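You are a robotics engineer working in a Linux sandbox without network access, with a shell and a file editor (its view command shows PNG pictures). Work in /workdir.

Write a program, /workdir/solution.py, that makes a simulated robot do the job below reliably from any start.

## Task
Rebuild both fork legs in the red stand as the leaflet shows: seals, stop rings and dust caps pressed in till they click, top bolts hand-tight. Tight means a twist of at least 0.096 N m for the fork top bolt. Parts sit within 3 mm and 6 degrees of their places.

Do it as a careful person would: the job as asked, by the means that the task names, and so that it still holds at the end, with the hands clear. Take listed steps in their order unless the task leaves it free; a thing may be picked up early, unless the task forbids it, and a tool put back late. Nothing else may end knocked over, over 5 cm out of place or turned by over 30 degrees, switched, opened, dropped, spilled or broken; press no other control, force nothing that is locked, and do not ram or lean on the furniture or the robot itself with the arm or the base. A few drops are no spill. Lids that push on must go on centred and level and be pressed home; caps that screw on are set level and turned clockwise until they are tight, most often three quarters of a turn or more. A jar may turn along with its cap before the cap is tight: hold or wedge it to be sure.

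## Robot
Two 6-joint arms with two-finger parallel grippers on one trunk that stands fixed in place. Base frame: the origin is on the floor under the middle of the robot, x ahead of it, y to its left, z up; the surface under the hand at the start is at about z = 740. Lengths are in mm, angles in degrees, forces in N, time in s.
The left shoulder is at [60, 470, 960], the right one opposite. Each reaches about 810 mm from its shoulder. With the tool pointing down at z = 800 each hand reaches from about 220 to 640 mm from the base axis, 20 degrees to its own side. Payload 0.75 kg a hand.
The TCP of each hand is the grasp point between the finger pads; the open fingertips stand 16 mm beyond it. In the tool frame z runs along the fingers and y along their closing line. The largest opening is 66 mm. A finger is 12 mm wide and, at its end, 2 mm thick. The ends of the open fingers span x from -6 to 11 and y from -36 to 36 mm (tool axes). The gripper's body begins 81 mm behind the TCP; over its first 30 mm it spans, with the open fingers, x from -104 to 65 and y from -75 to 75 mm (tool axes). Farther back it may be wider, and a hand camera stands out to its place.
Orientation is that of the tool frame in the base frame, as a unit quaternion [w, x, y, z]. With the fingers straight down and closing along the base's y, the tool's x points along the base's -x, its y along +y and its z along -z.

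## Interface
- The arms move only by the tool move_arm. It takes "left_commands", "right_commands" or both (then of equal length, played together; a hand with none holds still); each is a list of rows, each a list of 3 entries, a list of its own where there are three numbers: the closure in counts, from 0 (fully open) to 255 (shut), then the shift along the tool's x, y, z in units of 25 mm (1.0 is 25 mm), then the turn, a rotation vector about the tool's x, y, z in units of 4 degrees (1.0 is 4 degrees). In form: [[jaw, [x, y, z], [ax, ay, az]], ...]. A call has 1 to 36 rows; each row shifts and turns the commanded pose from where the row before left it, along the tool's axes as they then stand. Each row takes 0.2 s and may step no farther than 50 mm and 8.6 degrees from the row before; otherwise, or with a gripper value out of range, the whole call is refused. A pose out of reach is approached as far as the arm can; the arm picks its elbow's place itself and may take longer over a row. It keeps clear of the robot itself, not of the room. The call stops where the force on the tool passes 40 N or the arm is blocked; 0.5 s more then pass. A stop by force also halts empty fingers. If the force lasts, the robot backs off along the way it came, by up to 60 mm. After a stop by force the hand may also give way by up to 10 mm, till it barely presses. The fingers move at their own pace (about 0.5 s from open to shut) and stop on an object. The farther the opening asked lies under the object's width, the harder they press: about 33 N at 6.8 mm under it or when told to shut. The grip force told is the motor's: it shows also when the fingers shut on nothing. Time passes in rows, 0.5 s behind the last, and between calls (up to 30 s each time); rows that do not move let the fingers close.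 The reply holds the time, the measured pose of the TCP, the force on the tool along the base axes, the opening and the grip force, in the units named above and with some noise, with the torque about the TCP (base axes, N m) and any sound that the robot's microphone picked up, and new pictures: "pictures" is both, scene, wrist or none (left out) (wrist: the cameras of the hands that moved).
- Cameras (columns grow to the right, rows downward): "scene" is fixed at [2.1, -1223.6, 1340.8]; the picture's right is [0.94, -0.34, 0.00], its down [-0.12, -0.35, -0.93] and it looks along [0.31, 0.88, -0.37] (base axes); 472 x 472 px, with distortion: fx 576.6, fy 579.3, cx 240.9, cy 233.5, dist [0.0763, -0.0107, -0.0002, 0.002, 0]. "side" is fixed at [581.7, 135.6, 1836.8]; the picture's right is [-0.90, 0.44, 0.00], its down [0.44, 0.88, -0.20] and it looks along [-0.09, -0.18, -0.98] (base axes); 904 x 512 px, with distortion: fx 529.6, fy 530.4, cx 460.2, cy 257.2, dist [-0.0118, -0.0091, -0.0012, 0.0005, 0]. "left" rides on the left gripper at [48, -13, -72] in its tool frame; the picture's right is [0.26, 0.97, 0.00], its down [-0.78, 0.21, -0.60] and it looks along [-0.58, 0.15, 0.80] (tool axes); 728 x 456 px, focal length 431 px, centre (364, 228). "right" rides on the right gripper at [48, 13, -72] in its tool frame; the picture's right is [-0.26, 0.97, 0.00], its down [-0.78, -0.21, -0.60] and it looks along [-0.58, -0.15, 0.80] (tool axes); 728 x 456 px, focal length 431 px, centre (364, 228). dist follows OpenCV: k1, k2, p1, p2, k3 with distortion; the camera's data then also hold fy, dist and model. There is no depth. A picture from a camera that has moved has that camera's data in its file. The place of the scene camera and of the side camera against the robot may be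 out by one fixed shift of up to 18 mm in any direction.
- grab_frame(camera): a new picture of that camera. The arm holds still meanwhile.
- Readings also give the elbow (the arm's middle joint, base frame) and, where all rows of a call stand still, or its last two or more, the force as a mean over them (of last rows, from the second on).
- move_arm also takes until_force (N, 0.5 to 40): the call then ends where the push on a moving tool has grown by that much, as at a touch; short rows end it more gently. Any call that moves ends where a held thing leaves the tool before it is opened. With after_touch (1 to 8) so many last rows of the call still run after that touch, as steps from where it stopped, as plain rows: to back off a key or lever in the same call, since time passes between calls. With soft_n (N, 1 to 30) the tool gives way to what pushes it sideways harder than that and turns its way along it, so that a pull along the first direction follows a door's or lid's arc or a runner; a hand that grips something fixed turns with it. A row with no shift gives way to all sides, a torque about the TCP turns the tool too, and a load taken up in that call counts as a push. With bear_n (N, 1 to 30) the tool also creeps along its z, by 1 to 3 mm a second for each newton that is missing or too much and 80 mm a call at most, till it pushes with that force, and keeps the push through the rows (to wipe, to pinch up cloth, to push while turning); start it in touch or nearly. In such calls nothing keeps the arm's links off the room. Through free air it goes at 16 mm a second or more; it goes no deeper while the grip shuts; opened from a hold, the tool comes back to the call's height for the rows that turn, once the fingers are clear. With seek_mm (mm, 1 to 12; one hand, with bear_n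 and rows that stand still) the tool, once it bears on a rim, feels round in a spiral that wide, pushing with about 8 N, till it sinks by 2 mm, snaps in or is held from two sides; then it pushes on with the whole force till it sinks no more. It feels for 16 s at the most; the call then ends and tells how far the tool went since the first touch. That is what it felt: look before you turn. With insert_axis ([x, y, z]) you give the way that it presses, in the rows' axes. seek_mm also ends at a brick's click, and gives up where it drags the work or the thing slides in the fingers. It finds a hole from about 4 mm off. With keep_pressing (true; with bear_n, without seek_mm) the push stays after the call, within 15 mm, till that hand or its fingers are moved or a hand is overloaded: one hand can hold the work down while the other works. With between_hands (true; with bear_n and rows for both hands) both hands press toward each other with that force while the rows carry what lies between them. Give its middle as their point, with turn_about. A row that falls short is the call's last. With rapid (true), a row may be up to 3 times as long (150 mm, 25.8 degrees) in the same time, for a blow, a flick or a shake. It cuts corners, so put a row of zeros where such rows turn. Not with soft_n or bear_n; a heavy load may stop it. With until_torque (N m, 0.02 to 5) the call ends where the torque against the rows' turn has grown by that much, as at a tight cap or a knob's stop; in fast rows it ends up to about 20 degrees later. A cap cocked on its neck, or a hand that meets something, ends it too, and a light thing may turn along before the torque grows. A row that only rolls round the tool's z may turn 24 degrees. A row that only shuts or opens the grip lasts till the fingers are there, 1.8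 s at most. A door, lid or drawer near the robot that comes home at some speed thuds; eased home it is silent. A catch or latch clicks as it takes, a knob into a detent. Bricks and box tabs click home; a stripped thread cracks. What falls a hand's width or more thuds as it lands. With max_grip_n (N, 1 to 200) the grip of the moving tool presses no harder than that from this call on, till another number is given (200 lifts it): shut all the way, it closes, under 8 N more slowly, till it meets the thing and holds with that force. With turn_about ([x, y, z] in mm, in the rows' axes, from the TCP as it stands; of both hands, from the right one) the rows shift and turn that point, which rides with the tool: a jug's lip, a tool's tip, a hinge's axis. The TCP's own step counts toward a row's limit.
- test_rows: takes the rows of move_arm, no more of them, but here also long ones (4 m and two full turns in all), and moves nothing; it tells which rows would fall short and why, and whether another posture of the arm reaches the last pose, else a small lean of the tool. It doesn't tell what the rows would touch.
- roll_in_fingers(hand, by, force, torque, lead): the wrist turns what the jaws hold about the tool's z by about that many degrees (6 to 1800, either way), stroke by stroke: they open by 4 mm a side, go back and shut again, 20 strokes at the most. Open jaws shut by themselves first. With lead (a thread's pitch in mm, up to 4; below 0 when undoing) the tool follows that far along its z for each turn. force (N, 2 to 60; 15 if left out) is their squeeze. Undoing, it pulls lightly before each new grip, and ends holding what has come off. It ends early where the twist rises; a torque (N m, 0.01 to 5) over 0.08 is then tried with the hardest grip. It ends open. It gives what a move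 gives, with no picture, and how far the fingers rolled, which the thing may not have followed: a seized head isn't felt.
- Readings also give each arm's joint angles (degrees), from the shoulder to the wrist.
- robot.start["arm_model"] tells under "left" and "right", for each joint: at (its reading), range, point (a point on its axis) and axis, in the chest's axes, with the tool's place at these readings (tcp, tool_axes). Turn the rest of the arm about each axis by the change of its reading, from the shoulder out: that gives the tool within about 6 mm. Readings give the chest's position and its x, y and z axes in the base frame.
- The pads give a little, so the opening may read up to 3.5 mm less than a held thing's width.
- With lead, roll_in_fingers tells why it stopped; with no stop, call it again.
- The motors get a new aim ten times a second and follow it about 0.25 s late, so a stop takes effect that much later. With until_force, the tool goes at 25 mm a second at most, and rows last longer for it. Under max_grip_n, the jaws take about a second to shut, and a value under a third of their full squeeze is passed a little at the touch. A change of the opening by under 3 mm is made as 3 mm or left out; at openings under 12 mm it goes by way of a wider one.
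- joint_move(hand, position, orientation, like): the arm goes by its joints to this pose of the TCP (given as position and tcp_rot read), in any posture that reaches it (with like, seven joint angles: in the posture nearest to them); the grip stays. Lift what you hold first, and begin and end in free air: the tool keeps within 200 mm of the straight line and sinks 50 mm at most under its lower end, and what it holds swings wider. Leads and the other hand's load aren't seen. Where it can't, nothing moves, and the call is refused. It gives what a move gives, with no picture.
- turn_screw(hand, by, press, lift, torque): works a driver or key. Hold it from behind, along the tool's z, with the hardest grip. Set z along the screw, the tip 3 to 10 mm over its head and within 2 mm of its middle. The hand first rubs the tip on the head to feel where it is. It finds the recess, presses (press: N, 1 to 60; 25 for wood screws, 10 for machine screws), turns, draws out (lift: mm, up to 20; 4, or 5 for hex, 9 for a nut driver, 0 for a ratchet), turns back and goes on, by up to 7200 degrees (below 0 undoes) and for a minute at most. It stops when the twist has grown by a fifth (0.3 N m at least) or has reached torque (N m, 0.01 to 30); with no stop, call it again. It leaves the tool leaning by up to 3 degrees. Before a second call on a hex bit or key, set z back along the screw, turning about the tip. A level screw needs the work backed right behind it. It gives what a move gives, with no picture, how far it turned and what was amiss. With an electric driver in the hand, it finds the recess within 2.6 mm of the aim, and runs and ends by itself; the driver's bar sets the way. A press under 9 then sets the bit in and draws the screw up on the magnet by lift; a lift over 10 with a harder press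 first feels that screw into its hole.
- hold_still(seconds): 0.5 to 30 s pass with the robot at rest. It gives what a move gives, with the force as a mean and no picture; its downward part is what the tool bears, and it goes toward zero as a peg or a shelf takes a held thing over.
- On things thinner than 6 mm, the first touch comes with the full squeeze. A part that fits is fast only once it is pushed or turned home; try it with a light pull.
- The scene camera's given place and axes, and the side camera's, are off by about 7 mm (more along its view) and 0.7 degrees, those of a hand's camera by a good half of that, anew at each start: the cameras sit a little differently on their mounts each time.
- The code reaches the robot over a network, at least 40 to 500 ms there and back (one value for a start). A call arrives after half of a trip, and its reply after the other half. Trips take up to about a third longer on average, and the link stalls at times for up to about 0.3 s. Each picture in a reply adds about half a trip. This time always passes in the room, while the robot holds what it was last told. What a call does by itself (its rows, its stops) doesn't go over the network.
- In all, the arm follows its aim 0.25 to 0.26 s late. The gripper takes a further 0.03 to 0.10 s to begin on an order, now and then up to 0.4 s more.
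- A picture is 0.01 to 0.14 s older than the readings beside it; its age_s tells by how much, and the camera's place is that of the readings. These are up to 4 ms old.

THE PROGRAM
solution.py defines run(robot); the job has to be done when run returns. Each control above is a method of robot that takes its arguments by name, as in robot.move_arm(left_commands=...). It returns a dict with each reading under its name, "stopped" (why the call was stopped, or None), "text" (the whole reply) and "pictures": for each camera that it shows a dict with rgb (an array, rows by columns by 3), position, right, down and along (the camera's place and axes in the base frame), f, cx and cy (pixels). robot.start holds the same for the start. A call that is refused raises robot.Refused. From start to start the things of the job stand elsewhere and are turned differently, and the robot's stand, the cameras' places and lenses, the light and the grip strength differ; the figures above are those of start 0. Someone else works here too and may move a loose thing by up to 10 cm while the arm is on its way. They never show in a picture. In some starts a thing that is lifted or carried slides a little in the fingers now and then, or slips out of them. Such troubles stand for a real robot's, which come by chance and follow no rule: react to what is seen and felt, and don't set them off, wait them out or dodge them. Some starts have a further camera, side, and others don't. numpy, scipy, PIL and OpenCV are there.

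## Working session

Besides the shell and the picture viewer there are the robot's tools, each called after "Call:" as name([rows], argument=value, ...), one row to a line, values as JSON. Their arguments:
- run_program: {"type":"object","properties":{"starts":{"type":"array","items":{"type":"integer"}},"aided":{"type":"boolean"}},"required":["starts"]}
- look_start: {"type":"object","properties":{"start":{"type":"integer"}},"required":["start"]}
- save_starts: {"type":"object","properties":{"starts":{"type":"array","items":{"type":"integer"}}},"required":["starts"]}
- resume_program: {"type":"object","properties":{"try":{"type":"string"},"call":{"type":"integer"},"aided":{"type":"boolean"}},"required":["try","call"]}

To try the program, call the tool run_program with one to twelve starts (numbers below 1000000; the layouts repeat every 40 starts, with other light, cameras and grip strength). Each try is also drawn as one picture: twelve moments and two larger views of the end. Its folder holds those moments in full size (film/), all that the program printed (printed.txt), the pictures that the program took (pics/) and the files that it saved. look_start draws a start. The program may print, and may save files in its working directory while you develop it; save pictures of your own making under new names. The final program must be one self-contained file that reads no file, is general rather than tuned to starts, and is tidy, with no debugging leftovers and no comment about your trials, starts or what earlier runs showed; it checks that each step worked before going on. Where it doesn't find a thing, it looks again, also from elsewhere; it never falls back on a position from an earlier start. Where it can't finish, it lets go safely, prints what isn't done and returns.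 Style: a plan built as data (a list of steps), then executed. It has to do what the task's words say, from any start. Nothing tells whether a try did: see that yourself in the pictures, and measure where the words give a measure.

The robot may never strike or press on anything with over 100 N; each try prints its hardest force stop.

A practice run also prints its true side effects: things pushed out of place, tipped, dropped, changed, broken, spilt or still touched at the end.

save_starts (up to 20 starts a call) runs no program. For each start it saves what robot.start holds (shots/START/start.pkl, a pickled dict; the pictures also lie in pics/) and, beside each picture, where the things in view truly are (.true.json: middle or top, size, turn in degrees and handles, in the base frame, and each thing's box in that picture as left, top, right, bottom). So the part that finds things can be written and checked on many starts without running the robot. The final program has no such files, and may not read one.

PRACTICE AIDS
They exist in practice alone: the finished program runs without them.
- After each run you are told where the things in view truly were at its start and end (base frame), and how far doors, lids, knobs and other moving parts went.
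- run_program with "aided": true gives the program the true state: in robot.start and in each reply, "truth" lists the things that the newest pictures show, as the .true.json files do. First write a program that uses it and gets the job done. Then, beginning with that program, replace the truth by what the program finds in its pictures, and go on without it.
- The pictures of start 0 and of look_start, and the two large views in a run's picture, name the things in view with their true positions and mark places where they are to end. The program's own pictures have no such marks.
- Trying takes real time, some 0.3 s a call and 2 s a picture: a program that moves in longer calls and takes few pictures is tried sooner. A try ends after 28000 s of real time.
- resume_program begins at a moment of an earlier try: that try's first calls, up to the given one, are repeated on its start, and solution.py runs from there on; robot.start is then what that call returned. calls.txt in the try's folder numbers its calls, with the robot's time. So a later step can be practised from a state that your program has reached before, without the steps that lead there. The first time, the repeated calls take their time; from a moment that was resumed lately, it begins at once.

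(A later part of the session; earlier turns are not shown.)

```bash
cd /workdir; cat src/30_arm.py
```

```text
# ---------------------------------------------------------------------------------------------------- moving an arm

USUAL_PLAY = np.array([0.16, 0.9, 0.25, 0.12, 0.17, 0.1])
USUAL_SAG = np.array([0, -0.4, -0.2, 0, -0.15, 0])
STIFFNESS = np.array([0.75, 4.6, 4.0, 0.55, 0.9, 0.2])
TRAVEL_ROOM = 16.0
# Elbow angles under which friction may read as a push, and under which it does when shoulder and elbow turn against each other.
STRETCHED, STRETCHED_OUT = 76.0, 50.0
UNSTRETCH = np.array([0, 0, 30.0, 0, 10, 0])
SWEEP = np.array([1, 1, 0.8, 0.4, 0.5, 0.3])
NO_LOAD = np.zeros((0, 4))


class Trouble(Exception):
    """A step went wrong; it is tried again from a fresh look."""


class Stopped(Trouble):
    """A move through free air was stopped."""


class NoWay(Trouble):
    """A posture cannot be reached through free air."""


def jaw_for(gap):
    return int(np.clip(round(255 * (1 - gap / FULL_GAP)), 0, 255))


def read_pose(reply, hand):
    w, x, y, z = reply[hand + "_tcp_rot"]
    return frame(np.array(reply[hand + "_position"]) - SHOULDER[hand], Rotation.from_quat([x, y, z, w]).as_matrix())


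class Arm:
    """One arm. Joint angles q are as read; the true pose in the kit's frame follows from offsets and base.

    held is the part in its fingers, with the pose in the tool's frame, and lost is a part as it was when it left them
    unasked. claims are postures that the arm is about to take, and shunned ones have led to a trouble.
    """

    def __init__(self, robot, hand, room):
        self.robot, self.hand, self.room = robot, hand, room
        self.other = None
        self.base = SHOULDER[hand].copy()
        self.offsets, self.mount, self.light = np.zeros(6), NOMINAL_MOUNT[hand], np.full(3, 0.53)
        self.sag, self.slack, self.heading = USUAL_SAG.copy(), USUAL_PLAY.copy(), np.zeros(6)
        self.jaw, self.clicks = 0, 0
        self.held, self.lost, self.claims, self.shunned = None, None, [], []
        self.random = np.random.default_rng(1)
        self.take_in(robot.start)
        self.command, self.aim = read_pose(robot.start, hand), self.q

    def take_in(self, reply):
        """Joins the coarse joint readings with the finer reading of the tool's place."""
        self.clicks += any(sound in reply.get("text", "") for sound in ("snap", "click"))
        self.gap, self.grip_force = reply[self.hand + "_finger_gap"], reply[self.hand + "_grasp_force"]
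        self.force = np.array(reply[self.hand + "_contact_force"], float)
        q = np.array(reply[self.hand + "_joint angles"])[[0, 1, 3, 4, 5, 6]] * READING_SIGN[self.hand]
        told, model = read_pose(reply, self.hand), forward(q)[0]
        weight = np.array([0.6, 0.6, 0.6, 1, 1, 1])
        miss = np.r_[told[:3, 3] - model[:3, 3], turn_vector(told[:3, :3] @ model[:3, :3].T)]
        self.q = q + np.linalg.lstsq(np.vstack([jacobian(q) * weight[:, None], np.eye(6)]),
                                     np.r_[miss * weight, np.zeros(6)], rcond=None)[0]

    def pose_at(self, q):
        return shifted(forward(q + self.offsets)[0], self.base)

    @property
    def pose(self):
        return self.pose_at(self.q)

    def joints_for(self, pose):
        return backward(shifted(pose, -self.base)) - self.offsets

    # -- keeping clear

    @property
    def load(self):
        if self.held is None:
            return NO_LOAD
        shape = self.held.shape
        points = np.vstack([circle(shape.radius, z, 8) for z in np.linspace(shape.bottom, shape.top, 2 + int(shape.length / 14))])
        return np.c_[carry(self.held.pose, points), np.zeros(len(points))]

    def balls(self, q, gap=None, loaded=True):
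        """Centres and radii of balls that cover fingers, load, hand and arm, for rows of joint angles."""
        pose, elbow, wrist = forward(np.atleast_2d(q) + self.offsets)
        hand = np.vstack([finger_balls(self.gap if gap is None else gap), self.load if loaded else NO_LOAD, BODY_BALLS])
        share = np.linspace(0, 1, 7)[None, :, None]
        links = np.concatenate([elbow[:, None] + share * (wrist - elbow)[:, None], share[:, 2:] * elbow[:, None]], 1)
        return (np.concatenate([carry(pose, hand[:, :3]), links], 1) + self.base,
                np.r_[hand[:, 3], np.full(7, 38.0), np.full(5, 50.0)])

    def apart(self, q, their_q):
        """For rows of joint angles, the room between this arm and the other one in any of its given postures."""
        def thinned(arm, rows):
            centres, radii = arm.balls(rows)
            used = (radii > 5) | (np.arange(len(radii)) % 5 == 0)
            return centres[:, used], radii[used]

        (centres, radii), (theirs, their_radii) = thinned(self, q), thinned(self.other, their_q)
        between = cdist(centres.reshape(-1, 3), theirs.reshape(-1, 3)) - np.tile(their_radii, len(theirs))
        return (between.min(1).reshape(centres.shape[:2]) - radii).min(1)

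    def clearance(self, q):
        """For rows of joint angles, the room that the arm has. The hand keeps off the upper arm and the waist's axis."""
        q = np.atleast_2d(q)
        (centres, radii), (_, elbow, wrist) = self.balls(q), forward(q)
        hand, upper = centres[:, :-12] - self.base, unit(elbow)[:, None]
        beside = norm(hand - upper * np.clip((hand * upper).sum(-1, keepdims=True), 0, 300)) - radii[:-12]
        ahead = (wrist * about(2, q[:, 0])[:, :, 0]).sum(1)
        return np.minimum.reduce([(self.room.distance(centres) - radii).min(1), beside.min(1) - 55, ahead - 100,
                                  self.apart(q, np.array([self.other.q] + self.other.claims)) - 10])

    def dislike(self, q):
        """A cost for postures near those that have led to a trouble."""
        return sum(6.0 * (np.abs(q - bad).max(-1) < 20) for bad in self.shunned)

    def advance(self, a, b, need):
        """How far the straight way from a to b is free."""
        path = np.linspace(a, b, int(np.abs(b - a) @ SWEEP / 1.6) + 3)
        for first in range(1, len(path), 16):
            piece = path[first:first + 16]
            free = self.clearance(piece) >= need(piece)
            if not free.all():
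                return path[max(first + free.argmin() - 3, 0)]
        return b

    def route(self, goal):
        """Joint waypoints to the goal: straight, by way of a lift, or by two random trees that grow toward each other."""
        start, ends = self.q, np.array([self.q, goal])
        at_ends = self.clearance(ends)
        if at_ends[1] < -4:
            raise NoWay("the goal of the %s arm is not free" % self.hand)

        def need(q):
            return np.minimum(TRAVEL_ROOM, (at_ends - 2 + 0.5 * np.abs(q[:, None] - ends) @ SWEEP).min(1))

        def grow(tree, q, origin=None):
            if origin is None:
                origin = int(np.argmin([np.abs(node - q) @ SWEEP for node, _ in tree]))
            reached = self.advance(tree[origin][0], q, need)
            if reached is q or np.abs(reached - tree[origin][0]) @ SWEEP > 3:
                tree.append((reached, origin))
            return reached is q

        def joined_at(i, j):
            return self.shortened(self.branch(trees[0], i)[::-1] + self.branch(trees[1], j), need)

        trees = [[(end, None)] for end in (start, goal)]
        if self.advance(start, goal, need) is goal:
            return [goal]
        for tree in trees:
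            for up, back in ((40, 0), (100, 20), (180, 50), (260, 90), (330, 130)):
                pose = self.pose_at(tree[0][0])
                q = self.joints_for(shifted(pose, Z * up - back * unit((pose[:3, 3] - self.base) * [1, 1, 0])))
                if joint_room(q) < 0 or not grow(tree, q, len(tree) - 1):
                    break
        for i, j in sorted(itertools.product(range(len(trees[0])), range(len(trees[1]))), key=sum)[1:]:
            if self.advance(trees[0][i][0], trees[1][j][0], need) is trees[1][j][0]:
                return joined_at(i, j)
        for attempt in range(500):
            tree, other = trees[attempt % 2], trees[1 - attempt % 2]
            near = start + (goal - start) * self.random.uniform(0, 1, 6) if attempt % 4 < 2 else tree[0][0]
            count = len(tree)
            grow(tree, np.clip(near + self.random.normal(0, 25, 6) - [0, 10, 0, 0, 0, 0], JOINT_LOW + UNSTRETCH, JOINT_HIGH))
            if len(tree) > count and grow(other, tree[-1][0]):
                return joined_at(len(trees[0]) - 1, len(trees[1]) - 1)
        raise NoWay("no free way for the %s arm" % self.hand)

    @staticmethod
    def branch(tree, index):
        nodes = []
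        while index is not None:
            node, index = tree[index]
            nodes.append(node)
        return nodes

    def shortened(self, nodes, need):
        path, i = [], 0
        while i < len(nodes) - 1:
            i = next(j for j in range(len(nodes) - 1, i, -1)
                     if j == i + 1 or self.advance(nodes[i], nodes[j], need) is nodes[j])
            path.append(nodes[i])
        return path

    # -- commands

    def send(self, **arguments):
        try:
            reply = self.robot.move_arm(**arguments)
        except self.robot.Refused as refusal:
            raise Trouble("a move was refused: %s" % refusal)
        self.take_in(reply)
        self.other.take_in(reply)
        return reply

    def play(self, aims, **options):
        """Sends joint aims as rows and keeps track of the commanded pose. Gives the reason of a stop, if any.

        The robot takes shifts to a tenth of a mm and turns to a hundredth of a degree, so the rows are rounded likewise.
        """
        rows, poses, pose = [], [], self.command
        for goal in forward(np.array(aims))[0]:
            way = inverse(pose) @ goal
            for left in range(int(max(norm(way[:3, 3]) / 49, norm(turn_vector(way[:3, :3])) / 8.5)) + 1, 0, -1):
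                way = inverse(pose) @ goal
                step, spin = np.round(way[:3, 3] / left, 1), np.round(turn_vector(way[:3, :3]) / left, 2)
                rows.append([int(self.jaw), (step / 25).tolist(), (spin / 4).tolist()])
                pose = pose @ frame(step, turn(spin))
                poses.append(pose)
        self.aim = aims[-1]
        for first in range(0, len(rows), 36):
            reply = self.send(**{self.hand + "_commands": rows[first:first + 36]}, **options)
            self.command = poses[first:first + 36][-1]
            if reply["stopped"]:
                self.command, self.aim = read_pose(reply, self.hand), self.q
                return reply["stopped"]
            if self.hand + " hand out of reach" in reply["text"] and norm(self.command[:3, 3] - forward(self.q)[0][:3, 3]) > 25:
                self.shunned.append(aims[-1])
                self.aim = self.q
                return "kept from its way"
        return None

    def lose(self):
        self.lost, self.held = Part(self.held.kind, self.pose @ self.held.pose), None
        raise Trouble("the %s is no longer in the %s hand" % (self.lost.kind, self.hand))

    def feels_held(self):
        """Whether opening and grip force fit the part that the hand is thought to hold."""
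        shape = self.held.shape
        widest = np.hypot(2 * shape.radius, shape.length * (shape.length < 30))
        return 1.2 * shape.radius < self.gap < widest + 3 and self.grip_force > 0.45

    def follow(self, path, touching=False, **options):
        """Leads the joints along a path. The aim of each that moves runs ahead by the slack that friction leaves, and by the sag.

        In free air both are learnt from what falls short, and a stop is a trouble. In touch a stop is told instead.
        """
        start = self.q
        moves = np.diff(np.vstack([start, path]), axis=0)
        ways = np.sign(moves) * (np.abs(moves) * len(path) > 0.02)
        lead = np.where(ways.any(0), self.sag, self.aim - start)
        aims = list(path + lead + ways * self.slack)
        aims[-1] += 0.4 * self.slack * [0, ways[-1, 1] == 0, 0, 0, 0, 0]
        stopped = self.play([(self.aim + aims[0]) / 2] + aims + [aims[-1]] * 2 + [path[-1] + lead], **options)
        if stopped and "left the tool" in stopped and self.held:
            self.play([self.aim] * 3)
            if not self.feels_held():
                self.lose()
        way = ways[-1]
        short = (path[-1] - self.q) * np.abs(way)
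        short += 0.04 * way * ((self.q - start) * way < 0.015)
        if not touching:
            if stopped:
                raise Stopped("the %s arm was %s" % (self.hand, stopped))
            reverse = (way * self.heading < 0) & (np.abs(path[-1] - start) < 2)
            self.slack = np.clip(self.slack + 0.2 * short * way * reverse, 0.6 * USUAL_PLAY, 1.7 * USUAL_PLAY)
            self.sag = self.sag + np.clip(np.where(reverse, 0.3, 0.5) * short, -0.7, 0.7)
        self.heading = np.where(way == 0, self.heading, way)
        return stopped

    def paced(self, waypoints, haste):
        """A path through waypoints that starts and ends gently and slows down where the elbow is stretched."""
        path = [self.q]
        for waypoint in waypoints:
            start, shares = path[-1], np.linspace(0, 1, 30)
            q = start + np.outer(shares, waypoint - start)
            poses = forward(q)[0]
            rows = np.maximum(norm(np.diff(poses[:, :3, 3], axis=0)) / 42,
                              norm(turn_vector(np.swapaxes(poses[:-1, :3, :3], 1, 2) @ poses[1:, :3, :3])) / 8.0)
            clock = np.r_[0, np.cumsum(rows / (haste * np.clip((q[1:, 2] - 38) / 42, 0.2, 1)) + 1e-6)]
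            ticks = np.linspace(0, clock[-1], int(clock[-1]) + 3)[1:]
            path += list(start + np.outer(np.interp(ticks, clock, shares), waypoint - start))
        return np.array([path[0] + 0.3 * (path[1] - path[0])] + path[1:-1]
                        + [path[-1] + share * (path[-2] - path[-1]) for share in (0.4, 0.1, 0)])

    def unstretch(self, goal):
        """Begins a way that bends a stretched arm with the shoulder alone and then the elbow alone, if there is room."""
        for lift in (12, 7) * int(self.q[2] < min(STRETCHED_OUT, goal[2] - 12)):
            raised = self.q - [0, lift, 0, 0, 0, 0]
            bent = raised + [0, 0, lift + 2, 0, 0, 0]
            ways = np.vstack([np.linspace(self.q, raised, 8), np.linspace(raised, bent, 8)])
            room = self.clearance(ways)
            if room.min() > min(room[0] - 1, TRAVEL_ROOM):
                self.follow(self.paced([raised - [0, 0, 0.3, 0, 0, 0]], 1.0))
                self.follow(self.paced([bent + [0, 0.3, 0, 0, 0, 0]], 1.0))
                return

    def travel(self, goal):
        """Goes to joint angles through free air. A stretched arm may read its own friction as a push, and goes on slower.

        Sag beyond the usual is put down in part to an error in the reckoning of the commanded pose.
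        """
        drift = 0.6 * (self.sag - USUAL_SAG)
        self.command = forward(self.aim - drift)[0] @ inverse(forward(self.aim)[0]) @ self.command
        self.aim, self.sag = self.aim - drift, self.sag - drift
        for haste in (1.0, 0.5, 0.4, 0.3, 0.3, 0.3, 0.3, 0.3):
            try:
                self.unstretch(goal)
                self.follow(self.paced(self.route(goal), haste))
                return
            except Stopped as stop:
                if self.q[2] > STRETCHED or "force" not in str(stop):
                    raise
        raise Trouble("the %s arm does not get on" % self.hand)

    def travel_to_any(self, goals):
        """Goes to the first of some postures to which there is a way. Tells whether there was one."""
        for goal in goals:
            try:
                self.travel(goal)
                return True
            except NoWay:
                self.shunned.append(goal)
        return False

    def glide(self, goal, pace=8.0, **options):
        """Goes straight to a pose, at so many mm a row."""
        start = self.pose
        count = int(max(norm(goal[:3, 3] - start[:3, 3]) / pace,
                        norm(turn_vector(start[:3, :3].T @ goal[:3, :3])) / 5)) + 1
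        shares = np.r_[np.arange(1, count), count - 0.3, count] / count
        path = self.joints_for(np.array([blend(start, goal, share) for share in shares]))
        if np.abs(np.diff(np.vstack([self.q, path]), axis=0)).max() > 25 or path[:, 2].min() < 14:
            raise NoWay("the %s arm cannot go straight to its goal" % self.hand)
        return self.follow(path, **options)

    def rise(self, height, pace=8.0, guided=False):
        """Lifts the tool straight up or else by the shoulder alone, as a stretched arm does unless its load is in a guide."""
        goal, tcp = shifted(self.pose, Z * height), np.zeros(3)
        try:
            if self.q[2] > STRETCHED_OUT or guided:
                stopped = self.glide(goal, pace, touching=True)
                if not stopped:
                    return
                if self.q[2] > STRETCHED:
                    raise Stopped("the %s arm was %s" % (self.hand, stopped))
        except NoWay:
            pass
        raised = self.dipped(self.q, tcp, self.above(goal, tcp)) - [0, 0, 0.3, 0, 0, 0]
        self.follow(np.linspace(self.q, raised, int(height / pace) + 3)[1:])

    def above(self, goal, point):
        return carry(self.pose, point)[2] - carry(goal, point)[2]

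    def miss(self, goal, point, after_dip=False):
        """The shift of a point of the tool and the turn that lead to a goal pose, now or after a dip to its height."""
        pose = self.pose_at(self.dipped(self.q, point, self.above(goal, point) * after_dip))
        return np.r_[carry(goal, point) - carry(pose, point), turn_vector(goal[:3, :3] @ pose[:3, :3].T)]

    def settle(self, goal, point, within, lean, tries, height=1.0, hover=None):
        """Nudges as few joints as will do till a point of the tool is where the goal pose has it, or something is in the way.

        With hover, a range of heights, the point stays that far over the goal, where a dip will lead it there.
        """
        sag, weight = self.sag, 1 / np.array([within, within, height, lean, lean, lean])
        for left in range(tries, -1, -1):
            miss, above = self.miss(goal, point, bool(hover)), self.above(goal, point)
            astray = above - np.mean(hover) if hover and not hover[0] < above < hover[1] else 0.0
            if norm(miss[:2]) < within and abs(miss[2]) < height and norm(miss[3:]) < lean and not astray:
                return True
            if np.abs(self.sag - sag).max() > 1.1:
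                self.sag = sag
                self.play([self.q + sag])
                return False
            moves = jacobian(self.q + self.offsets)
            moves[:3] += np.cross(np.radians(moves[3:].T), self.pose[:3, :3] @ point).T
            effort, rise = 0.04 * norm(moves.T * weight), moves[2]
            if hover:
                moves = moves - np.outer(moves[:, 1], rise / rise[1])
            best = (np.inf, None)
            for used in itertools.product((0, 1), repeat=6):
                m = moves * weight[:, None] * used
                change = np.linalg.solve(m.T @ m + np.eye(6), m.T @ (miss * weight))
                cost = ((m @ change - miss * weight) ** 2).sum() + change @ change + effort ** 2 @ used
                best = min(best, (cost, change), key=lambda choice: choice[0])
            q, above = self.q + best[1], above + rise @ best[1]
            if hover and not hover[0] < above < hover[1]:
                q = self.dipped(q, point, above - np.mean(hover))
            if left:
                self.follow(q[None])
        return False

    def clear_off(self, distance=45.0):
        """Leaves what the empty fingers are at, by the freest of a few straight ways."""
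        pose = self.pose
        back = -unit(pose[:3, 2] * [1, 1, 0])
        ways = unit([back + 0.15 * Z, 0.4 * Z - pose[:3, 2], Z])
        paths = [self.joints_for(shifted(np.tile(pose, (7, 1, 1)), np.outer(np.linspace(0, distance, 7), way))) for way in ways]
        room = [np.minimum(self.clearance(path), 12).sum() + 10 * min(joint_room(path).min(), 0)
                - 10 * max(np.abs(np.diff(path, axis=0)).max() - 15, 0) for path in paths]
        self.follow(np.clip(paths[np.argmax(room)][1:], JOINT_LOW - 4, JOINT_HIGH + 4), touching=True)

    def dipped(self, q, point, depth):
        """Joint angles with the shoulder alone turned so far that a point of the tool sinks by a depth."""
        reach = norm((carry(self.pose_at(q), point) - self.base)[:2])
        return q + [0, np.degrees(depth / reach), 0, 0, 0, 0]

    def dip(self, point, depth):
        """Lowers a point of the tool by the shoulder alone: friction holds the other joints exactly as they are."""
        return self.follow(np.linspace(self.q, self.dipped(self.q, point, depth), int(abs(depth) / 2) + 3)[1:], touching=True)

    def give(self, point, force):
        """How far the joints give way to a force that the tool exerts at a point."""
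        lever = self.pose[:3, :3] @ point
        moves = jacobian(self.q + self.offsets)
        return (np.degrees(moves[:3].T @ force) + moves[3:].T @ np.cross(lever, force)) / 1000 / STIFFNESS

    def push(self, point, forces):
        """Pushes straight down at a point of the tool with one force after the other, till something clicks.

        Gives the reason of a stop, if any.
        """
        aim, clicks, trim, last = self.aim, self.clicks, np.zeros(3), 0.0
        for force in forces:
            pressing = aim + self.give(point, -Z * force - trim)
            stopped = self.play(list(np.linspace(self.aim, pressing, int(min(force - last, 6) / 1.5) + 2)[1:]) + [pressing])
            if stopped:
                return stopped
            if self.clicks > clicks:
                break
            trim, last = trim + 0.6 * np.clip(Z * force - self.force, -7, 7), force
        return self.play(list(np.linspace(self.aim, aim, int(last / 8) + 3)[1:]) + [aim])

    def set_gap(self, gap, rows=1, **options):
        self.jaw = jaw_for(gap)
        if self.play([self.aim] * rows, **options):
            self.play([self.aim] * rows, **options)
```

```bash
cd /workdir; cat src/65_grasps.py src/80_plan.py src/78_screwing.py
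```

```text
# ---------------------------------------------------------------------------------------------------- choosing grasps

@dataclass(frozen=True)
class Handling:
    """How a kind of part is held. Heights are those of the lowest fingertip corner along the part's own axis.

    Rubber is held at a gap, other parts with a force. A part that is held far off its middle swings by some degrees.
    """
    width: float
    heights: tuple
    ahead: float
    tilt: float
    gap: float = 0.0
    force: float = 200.0
    either_end: bool = False
    swing: float = 0.0


HANDLING = {
    "washer": Handling(36, (-2.5, -0.8), 1, 40, force=15, either_end=True),
    "seal": Handling(37, (0,), 2, 45, gap=32),
    "ring": Handling(36, (-2.5, -0.6), 1, 40, force=12, either_end=True),
    "driver": Handling(35.4, (-14,), 6, 55),
    "tube": Handling(26, (-8, -25, 15, 45), 6, 62, swing=9),
    "cap": Handling(45, (-3,), 3, 52, gap=40.6),
    "damper": Handling(20.6, (39.5,), 3.5, 60),
    "spring": Handling(18, (8, -10, 40), 5.5, 60, either_end=True),
    "spacer": Handling(20, (0, 5), 2, 52, either_end=True),
    "bolt": Handling(22.4, (3,), 1, 55),
}
TILTS, ALL_TILTS = np.arange(34, 91, 4), np.arange(34, 147, 8)
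THIN = ("washer", "ring")
UPSIDE_DOWN = frame(np.zeros(3), about(0, 180))
LOWEST_CORNER = {0: np.array([8.49, 0, 15.84]), 180: np.array([-1.27, 0, 15.84])}
FINGERS = len(finger_balls(0))
HOVER, ENTRY = 35.0, 80.0


def grasp(tilt, roll, height, ahead):
    """The tool's pose in a part's frame, with its lowest fingertip corner at that height, a little past the axis."""
    axes = leaning(0, tilt, roll)
    return frame(np.array([ahead, 0, height]) - axes @ LOWEST_CORNER[roll], axes)


def turned_about(pose, angles):
    """A pose turned about its own z by each of the angles."""
    return pose @ frame(np.zeros(3), about(2, np.asarray(angles, float)))


def drawn_back(pose, distance):
    """A tool pose drawn back along its fingers and, with the camera on top, a little upward."""
    return shifted(pose, distance * unit(0.4 * Z * (pose[..., 2, :1] > -0.1) - pose[..., :3, 2]))


def posture_cost(q):
    """Postures near a joint's end, with the elbow stretched or the wrist straight, are less exact."""
    room = joint_room(q)
    return np.where(room < 0, np.inf, 0.25 * np.maximum(12 - room, 0) + (np.maximum(75 - q[..., 2], 0) / 18) ** 2
                    + (np.maximum(32 - q[..., 4], 0) / 10) ** 2)


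def crowding_cost(clear, fingers, body):
    """Grows as the fingers and the rest of the arm come near to things, and is infinite under the given least room."""
    near, rest = clear[:, :FINGERS].min(1) - fingers, clear[:, FINGERS:].min(1) - body
    return np.where((near < 0) | (rest < 0), np.inf, np.maximum(3 - near, 0) ** 2 / 3 + np.maximum(10 - rest, 0) ** 2 / 30)


def pose_costs(arm, stages, gap, skip=(), fingers=1.0, body=3.0, given=0.0):
    """The cost of each of many ways, each given as a few tool poses that the arm has to pass."""
    joints = [arm.joints_for(poses) for poses in stages]
    cost = given + posture_cost(joints[0]) + arm.dislike(joints[0])
    for q in joints[1:]:
        cost = np.where((joint_room(q) < -2) | (np.abs(q - joints[0]).max(-1) > 60), np.inf, cost)
    cost = cost + (np.maximum(STRETCHED_OUT + 4 - np.min(joints, 0)[..., 2], 0) / 4.5) ** 2
    crowding = np.zeros(cost.shape)
    for q in joints:
        open_ways = np.isfinite(cost + crowding)
        if open_ways.any():
            centres, radii = arm.balls(q[open_ways], gap, loaded=False)
            clear = arm.room.distance(centres, skip) - radii
            crowding[open_ways] = np.maximum(crowding[open_ways], crowding_cost(clear, fingers, body))
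    return cost + crowding


def grasps_of(kind, tilts=TILTS, swung=False):
    """The ways to hold a kind of part, and how much each differs from the best way."""
    handling = HANDLING[kind]
    ways = list(itertools.product(tilts, (0, 180), handling.heights))
    camera_below = -1.0 if kind == "bolt" else 2.5
    return (np.array([grasp(tilt - swung * handling.swing * (height > 30), roll, height, handling.ahead)
                      for tilt, roll, height in ways]),
            np.array([((tilt - handling.tilt) / 14) ** 2 + camera_below * (roll == 0) + handling.heights.index(height)
                      for tilt, roll, height in ways]))


def release_gap(kind):
    return min(FULL_GAP, HANDLING[kind].width + 11)


def set_down_costs(arm, kind, grasps, pose):
    """What it costs, with each grasp, to hold a part at a pose, turned about its own axis as is best."""
    poses = turned_about(pose, np.arange(0, 360, 6))[None] @ grasps[:, None]
    skip = [(hand, kind) for hand in HANDS if kind in THIN]
    return pose_costs(arm, [poses, shifted(poses, Z * 25)], release_gap(kind), skip).min(1)


@dataclass
class Wish:
    """The grasps that would do and what each costs later on. A skewed grasp takes a lying part as if it lay turned."""
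    grasps: np.ndarray
    costs: np.ndarray
    skew: float = 0.0


@dataclass
class Pick:
    cost: float
    grasp: np.ndarray
    gap: float


def plan_pick(arm, part, wish):
    """The best way for an arm to take a part."""
    handling, best = HANDLING[part.kind], Pick(np.inf, None, 0.0)
    usable = np.isfinite(wish.costs)
    angles = np.arange(0, 360, 7.5)
    turns = turned_about(np.eye(4), angles)
    turn_cost = np.abs(angles % 60 - 30) / -12 + 2.5 if part.kind == "bolt" else np.zeros(len(angles))
    if handling.either_end:
        turns, turn_cost = np.vstack([turns, UPSIDE_DOWN @ turns]), np.tile(turn_cost, 2)
    poses = frame(part.place, about(2, wish.skew) @ part.pose[:3, :3]) @ turns[None] @ wish.grasps[usable, None]
    given = wish.costs[usable, None] + turn_cost + abs(wish.skew) + np.where(poses[..., 2, 2] > -0.2, np.inf, 0)
    if abs(part.pose[2, 2]) < 0.5:
        given = given + (np.degrees(np.arcsin(np.abs(poses[..., 2, 1]))) / 20) ** 2
    skip = [part] + [(hand, part.kind) for hand in HANDS if part.kind in THIN]
    for extra, spare, fingers, body in ((0.0, 16, 1.0, 3.0), (2.0, 9, 1.0, 3.0), (25.0, 7, -1.0, 0.0)):
        if usable.any() and best.cost > given.min() + extra + 1:
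            gap = min(FULL_GAP, handling.width + spare + abs(wish.skew) / 4)
            stages = [poses, shifted(poses, Z * 45)] + [drawn_back(poses, way) for way in (HOVER / 2, 1.3 * HOVER, ENTRY)]
            cost = pose_costs(arm, stages, gap, skip, -1.0 if part.kind in THIN else fingers, body, given + extra)
            if cost.min() < best.cost:
                best = Pick(cost.min(), inverse(part.pose) @ poses[np.unravel_index(cost.argmin(), cost.shape)], gap)
    return best
# ---------------------------------------------------------------------------------------------------- the plan

@dataclass(frozen=True)
class Step:
    leg: str
    kind: str
    actions: tuple
    words: str


LEAFLET = (
    ("washer", (Mechanic.put_in,), "washer into the mouth"),
    ("seal", (Mechanic.put_in, Mechanic.drive_home), "oil seal pressed till it clicks"),
    ("ring", (Mechanic.put_in, Mechanic.drive_home), "stop ring pressed till it clicks"),
    ("tube", (Mechanic.put_in,), "tube in, gold end down"),
    ("cap", (Mechanic.put_in, Mechanic.press_cap), "dust cap over the tube and pressed home"),
    ("damper", (Mechanic.put_in,), "damper into the tube, head up"),
    ("spring", (Mechanic.put_in,), "spring into the tube"),
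    ("spacer", (Mechanic.put_in,), "spacer onto the spring"),
    ("bolt", (Mechanic.put_in, Mechanic.screw_tight), "top bolt hand-tight"),
)
TRIES, TRY_WITH_NEW_SURVEY = 9, 4


def make_plan(mechanic):
    """Both legs in the leaflet's order, first the one that lies farther from the arm that helps with it."""
    legs = sorted(HANDS, key=lambda hand: -norm((LEG[hand] - mechanic.arms[hand].other.base)[:2]))
    return [Step(leg, kind, actions, "%s leg, %s" % (leg, words)) for leg in legs for kind, actions, words in LEAFLET]


def recover(mechanic):
    """Brings both hands into free air after a trouble, and finds what has been lost."""
    for arm in mechanic.arms.values():
        arm.claims = []
        if arm.held and norm((carry(arm.pose, mechanic.tip(arm)) - LEG[arm.hand])[:2]) < 15:
            mechanic.lift_out(arm, 25)
        elif arm.held and arm.clearance(arm.q)[0] < TRAVEL_ROOM:
            arm.rise(30, 6)
        elif arm.clearance(arm.q)[0] < TRAVEL_ROOM:
            arm.set_gap(min(FULL_GAP, max(arm.gap + 10, 34)), 2)
            arm.clear_off()
    for arm in mechanic.arms.values():
        if arm.lost:
            mechanic.trace(arm)


def attempt(mechanic, words, actions, *arguments):
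    """Carries some actions out, and tries again after a trouble. Tells whether they are done."""
    for count in range(TRIES):
        try:
            if count:
                recover(mechanic)
            if count == TRY_WITH_NEW_SURVEY and arguments:
                empty_hands(mechanic)
                mechanic.take_stock()
            for action in actions:
                action(mechanic, *arguments)
            return True
        except Trouble as trouble:
            print("%s: %s" % (words, trouble))
    return False


def empty_hands(mechanic):
    recover(mechanic)
    for arm in mechanic.arms.values():
        if arm.held:
            mechanic.put_aside(arm)


def park_arms(mechanic):
    for arm in mechanic.arms.values():
        mechanic.park(arm)


def run(robot):
    mechanic = Mechanic(robot)
    ready = attempt(mechanic, "finding the parts", (Mechanic.take_stock,))
    undone = []
    for step in make_plan(mechanic):
        if not ready or any(other.leg == step.leg for other in undone):
            undone.append(step)
        elif not attempt(mechanic, step.words, step.actions, step.leg, step.kind):
            undone.append(step)
            attempt(mechanic, "letting go", (empty_hands,))
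    attempt(mechanic, "taking the hands away", (park_arms,))
    for step in undone:
        print("not done:", step.words)
# ---------------------------------------------------------------------------------------------------- screwing

BOLT_SEATED = 1067.5
HAND_TIGHT = 0.15
HEADINGS = np.arange(-180, 180, 3)
# The lengths of a stroke to choose from, each with its cost.
STROKES = ((114, 0), (60, 3), (48, 12), (30, 25))


def heading_of(pose):
    return np.degrees(np.arctan2(pose[1, 2], pose[0, 2]))


class Mechanic(Fitter):
    """Screws the top bolt in by strokes of the whole arm round the bolt, while the other hand holds the tube."""

    def __init__(self, robot):
        super().__init__(robot)
        self.bolt_height = {}

    def swing(self, arm, poses):
        """Turns the gripped bolt through the poses. Tells whether the twist has stopped it."""
        stopped = arm.follow(arm.joints_for(poses), touching=True, until_torque=HAND_TIGHT)
        if stopped and "torque" not in stopped:
            raise Trouble("the %s arm was %s" % (arm.hand, stopped))
        return bool(stopped)

    def start_thread(self, arm):
        """Gives the bolt its first turn before the fingers leave it, so that the thread takes it level."""
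        self.bolt_height.pop(arm.hand, None)
        bolt = self.over(arm, -7.5) @ arm.held.pose
        poses = turned_about(bolt, -np.arange(0, 61, 5)) @ inverse(arm.held.pose)
        q = arm.joints_for(poses)
        free = np.isfinite(pose_costs(arm, [shifted(poses, Z * 8)], arm.gap, fingers=-3)) & (arm.apart(q, arm.other.q) > 12)
        count = np.argmin(np.r_[free & (np.abs(np.diff(q, axis=0, prepend=q[:1])).max(1) < 25), False])
        if count > 1:
            self.swing(arm, poses[:count])

    def holds_on_tube(self, helper, ahead):
        """The helper's best poses on the other arm's tube, each with its cost."""
        ways = list(itertools.product(range(54, 103, 6), (0, 180), (992, 1004, 1016, 1028)))
        grasps = np.array([grasp(tilt, roll, height, ahead) for tilt, roll, height in ways])
        holds = (turned_about(frame(LEG[helper.other.hand]), HEADINGS[::1 + (ahead > 5)])[None] @ grasps[:, None])
        given = np.array([[max(tilt - 90, 0) / 6 + max(height - 1016, 0) / 6] for tilt, _, height in ways])
        costs = pose_costs(helper, [holds, self.before(holds)], 46, fingers=0, given=given).ravel()
        return [(costs[k], holds.reshape(-1, 4, 4)[k]) for k in np.argsort(costs)[:min(40, np.isfinite(costs).sum())]]

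    def plan_strokes(self, arm):
        """The helper's pose on the tube, and the grasp and the range of headings for the strokes."""
        helper, leg = arm.other, LEG[arm.hand]
        ways = list(itertools.product(range(55, 80, 6), (0, 180)))
        grasps = np.array([grasp(tilt, roll, 4.3, 1) for tilt, roll in ways])
        poses = turned_about(frame(leg + Z * 1070), HEADINGS)[None] @ grasps[:, None]
        q = arm.joints_for(poses)
        costs = pose_costs(arm, [poses, shifted(poses, Z * 28)], 32, [(arm.hand, "tube")],
                           given=np.array([[(tilt - 55) / 8 + 3 * (roll == 180)] for tilt, roll in ways]))
        usable, best = np.isfinite(costs) & (np.abs(np.gradient(q, axis=1)).max(-1) < 12), (np.inf,)
        for ahead in (7, 3, 0) * int(usable.any()):
            for hold_cost, hold in self.holds_on_tube(helper, ahead):
                free = usable.copy()
                free[usable] = arm.apart(q[usable], helper.joints_for(hold)) > 12
                for span, cost in STROKES:
                    worst = maximum_filter1d(np.where(free, costs, np.inf), span // 3 + 1, mode="constant", cval=np.inf)
                    way, middle = np.unravel_index(worst.argmin(), worst.shape)
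                    best = min(best, (hold_cost + worst.min() + cost, hold, grasps[way], HEADINGS[middle] + span / 2,
                                      HEADINGS[middle] - span / 2), key=lambda plan: plan[0])
            if np.isfinite(best[0]):
                return best[1:]
        raise Trouble("the hands find no way to hold the tube and turn the bolt")

    def hold_tube(self, helper, hold):
        self.unanchor(helper)
        helper.jaw = jaw_for(46)
        helper.travel(helper.joints_for(self.before(hold)))
        anchor(self.look(helper)[0], SHAPES["capped leg"], frame(LEG[helper.other.hand]))
        helper.glide(hold)
        helper.settle(hold, PINCH[:3, 3], 0.8, 2.0, 5, height=2.0)
        helper.set_gap(0, 2, max_grip_n=200)
        if abs(helper.gap - 25.3) > 3:
            raise Trouble("the %s hand has not got hold of the tube" % helper.hand)

    def measure_bolt(self, arm, bolt):
        """The bolt's pose on the tube, from a fresh look."""
        views, mouth = self.look(arm), mouth_of(arm.hand, "bolt")
        anchor(views[0], *mouth, [(SHAPES["bolt"], bolt)])
        fits = [fit_body(views, SHAPES["bolt"], start, [0.5, 0.5, 1.2, 0.3, 0.3, 14], others=[mouth])
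                for start in turned_about(bolt, (0, 30))]
        pose, share, _ = max(fits, key=lambda fit: fit[1])
        if share < 0.35:
            self.doubt(arm.hand, "bolt", "the bolt is not seen on the tube")
        pose = fit_together(views, mouth, SHAPES["bolt"], pose, [0.3, 0.3, 0.7, 0.2, 0.2, 4], frame(pose[:3, 3]))
        self.bolt_height[arm.hand] = pose[2, 3]
        return frame(LEG[arm.hand] + Z * pose[2, 3], about(2, np.degrees(np.arctan2(pose[1, 0], pose[0, 0]))))

    @staticmethod
    def grip_head(arm, goal, pinch):
        """Shuts the fingers on the bolt's head, a little higher each time that they meet its flange instead."""
        for lift in (0, 1.2, 2.4):
            arm.glide(shifted(goal, Z * (lift + 0.2)))
            arm.settle(shifted(goal, Z * lift), pinch, 0.9, 2.5, 3)
            arm.set_gap(0, 2, max_grip_n=200)
            if 16.5 < arm.gap < 23.5:
                return
            arm.set_gap(33, 1)
        raise Trouble("the fingers have missed the bolt's head")

    def screw_tight(self, hand, kind):
        arm, helper = self.arms[hand], self.arms[hand].other
        hold, way, high, low = self.plan_strokes(arm)
        flats = 60 * max(1, round((high - low) / 60))
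        lead, pinch = min(flats - (high - low), 12), carry(inverse(way), Z * 7)

        def around(headings, height):
            return turned_about(frame(LEG[hand] + Z * height), headings) @ way

        self.park(arm)
        self.hold_tube(helper, hold)
        bolt = frame(LEG[hand] + Z * self.bolt_height.get(hand, SEATS[kind].height))
        arm.jaw = jaw_for(33)
        arm.travel(arm.joints_for(around(high, bolt[2, 3] + 24)))
        bolt = self.measure_bolt(arm, bolt)
        arm.glide(around(high, bolt[2, 3] + 1), 5)
        stops, past_seat, turned = 0, 0.0, 0.0
        while stops < 2 and past_seat < 720:
            if turned > 3400:
                raise Trouble("the bolt does not go down")
            bolt = self.measure_bolt(arm, bolt)
            height, seated = bolt[2, 3], bolt[2, 3] < BOLT_SEATED + 0.7
            start = min(high, high + lead - (high + lead + 8 - np.degrees(np.arctan2(bolt[1, 0], bolt[0, 0]))) % 60 + 8)
            start = max(start, low + 12)
            self.grip_head(arm, around(start, height + 0.3), pinch)
            tight = self.swing(arm, around(np.linspace(start, low, int((start - low) / (3 if seated else 7)) + 2)[1:], height - 1))
            end = heading_of(arm.pose)
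            stops, turned = (stops + tight) * seated, turned + max(start - end, 30)
            past_seat += (start - end) * (height < BOLT_SEATED + 0.2)
            bolt = frame(LEG[hand] + Z * height, about(2, end))
            arm.set_gap(33, 1)
            arm.follow(arm.joints_for(around(np.linspace(end, high, int(abs(high - end) / 7) + 3)[1:], height + 1)))
        arm.rise(28)
        self.park(arm)
        helper.set_gap(46, 2)
        helper.glide(self.before(helper.pose), 10, touching=True)
```

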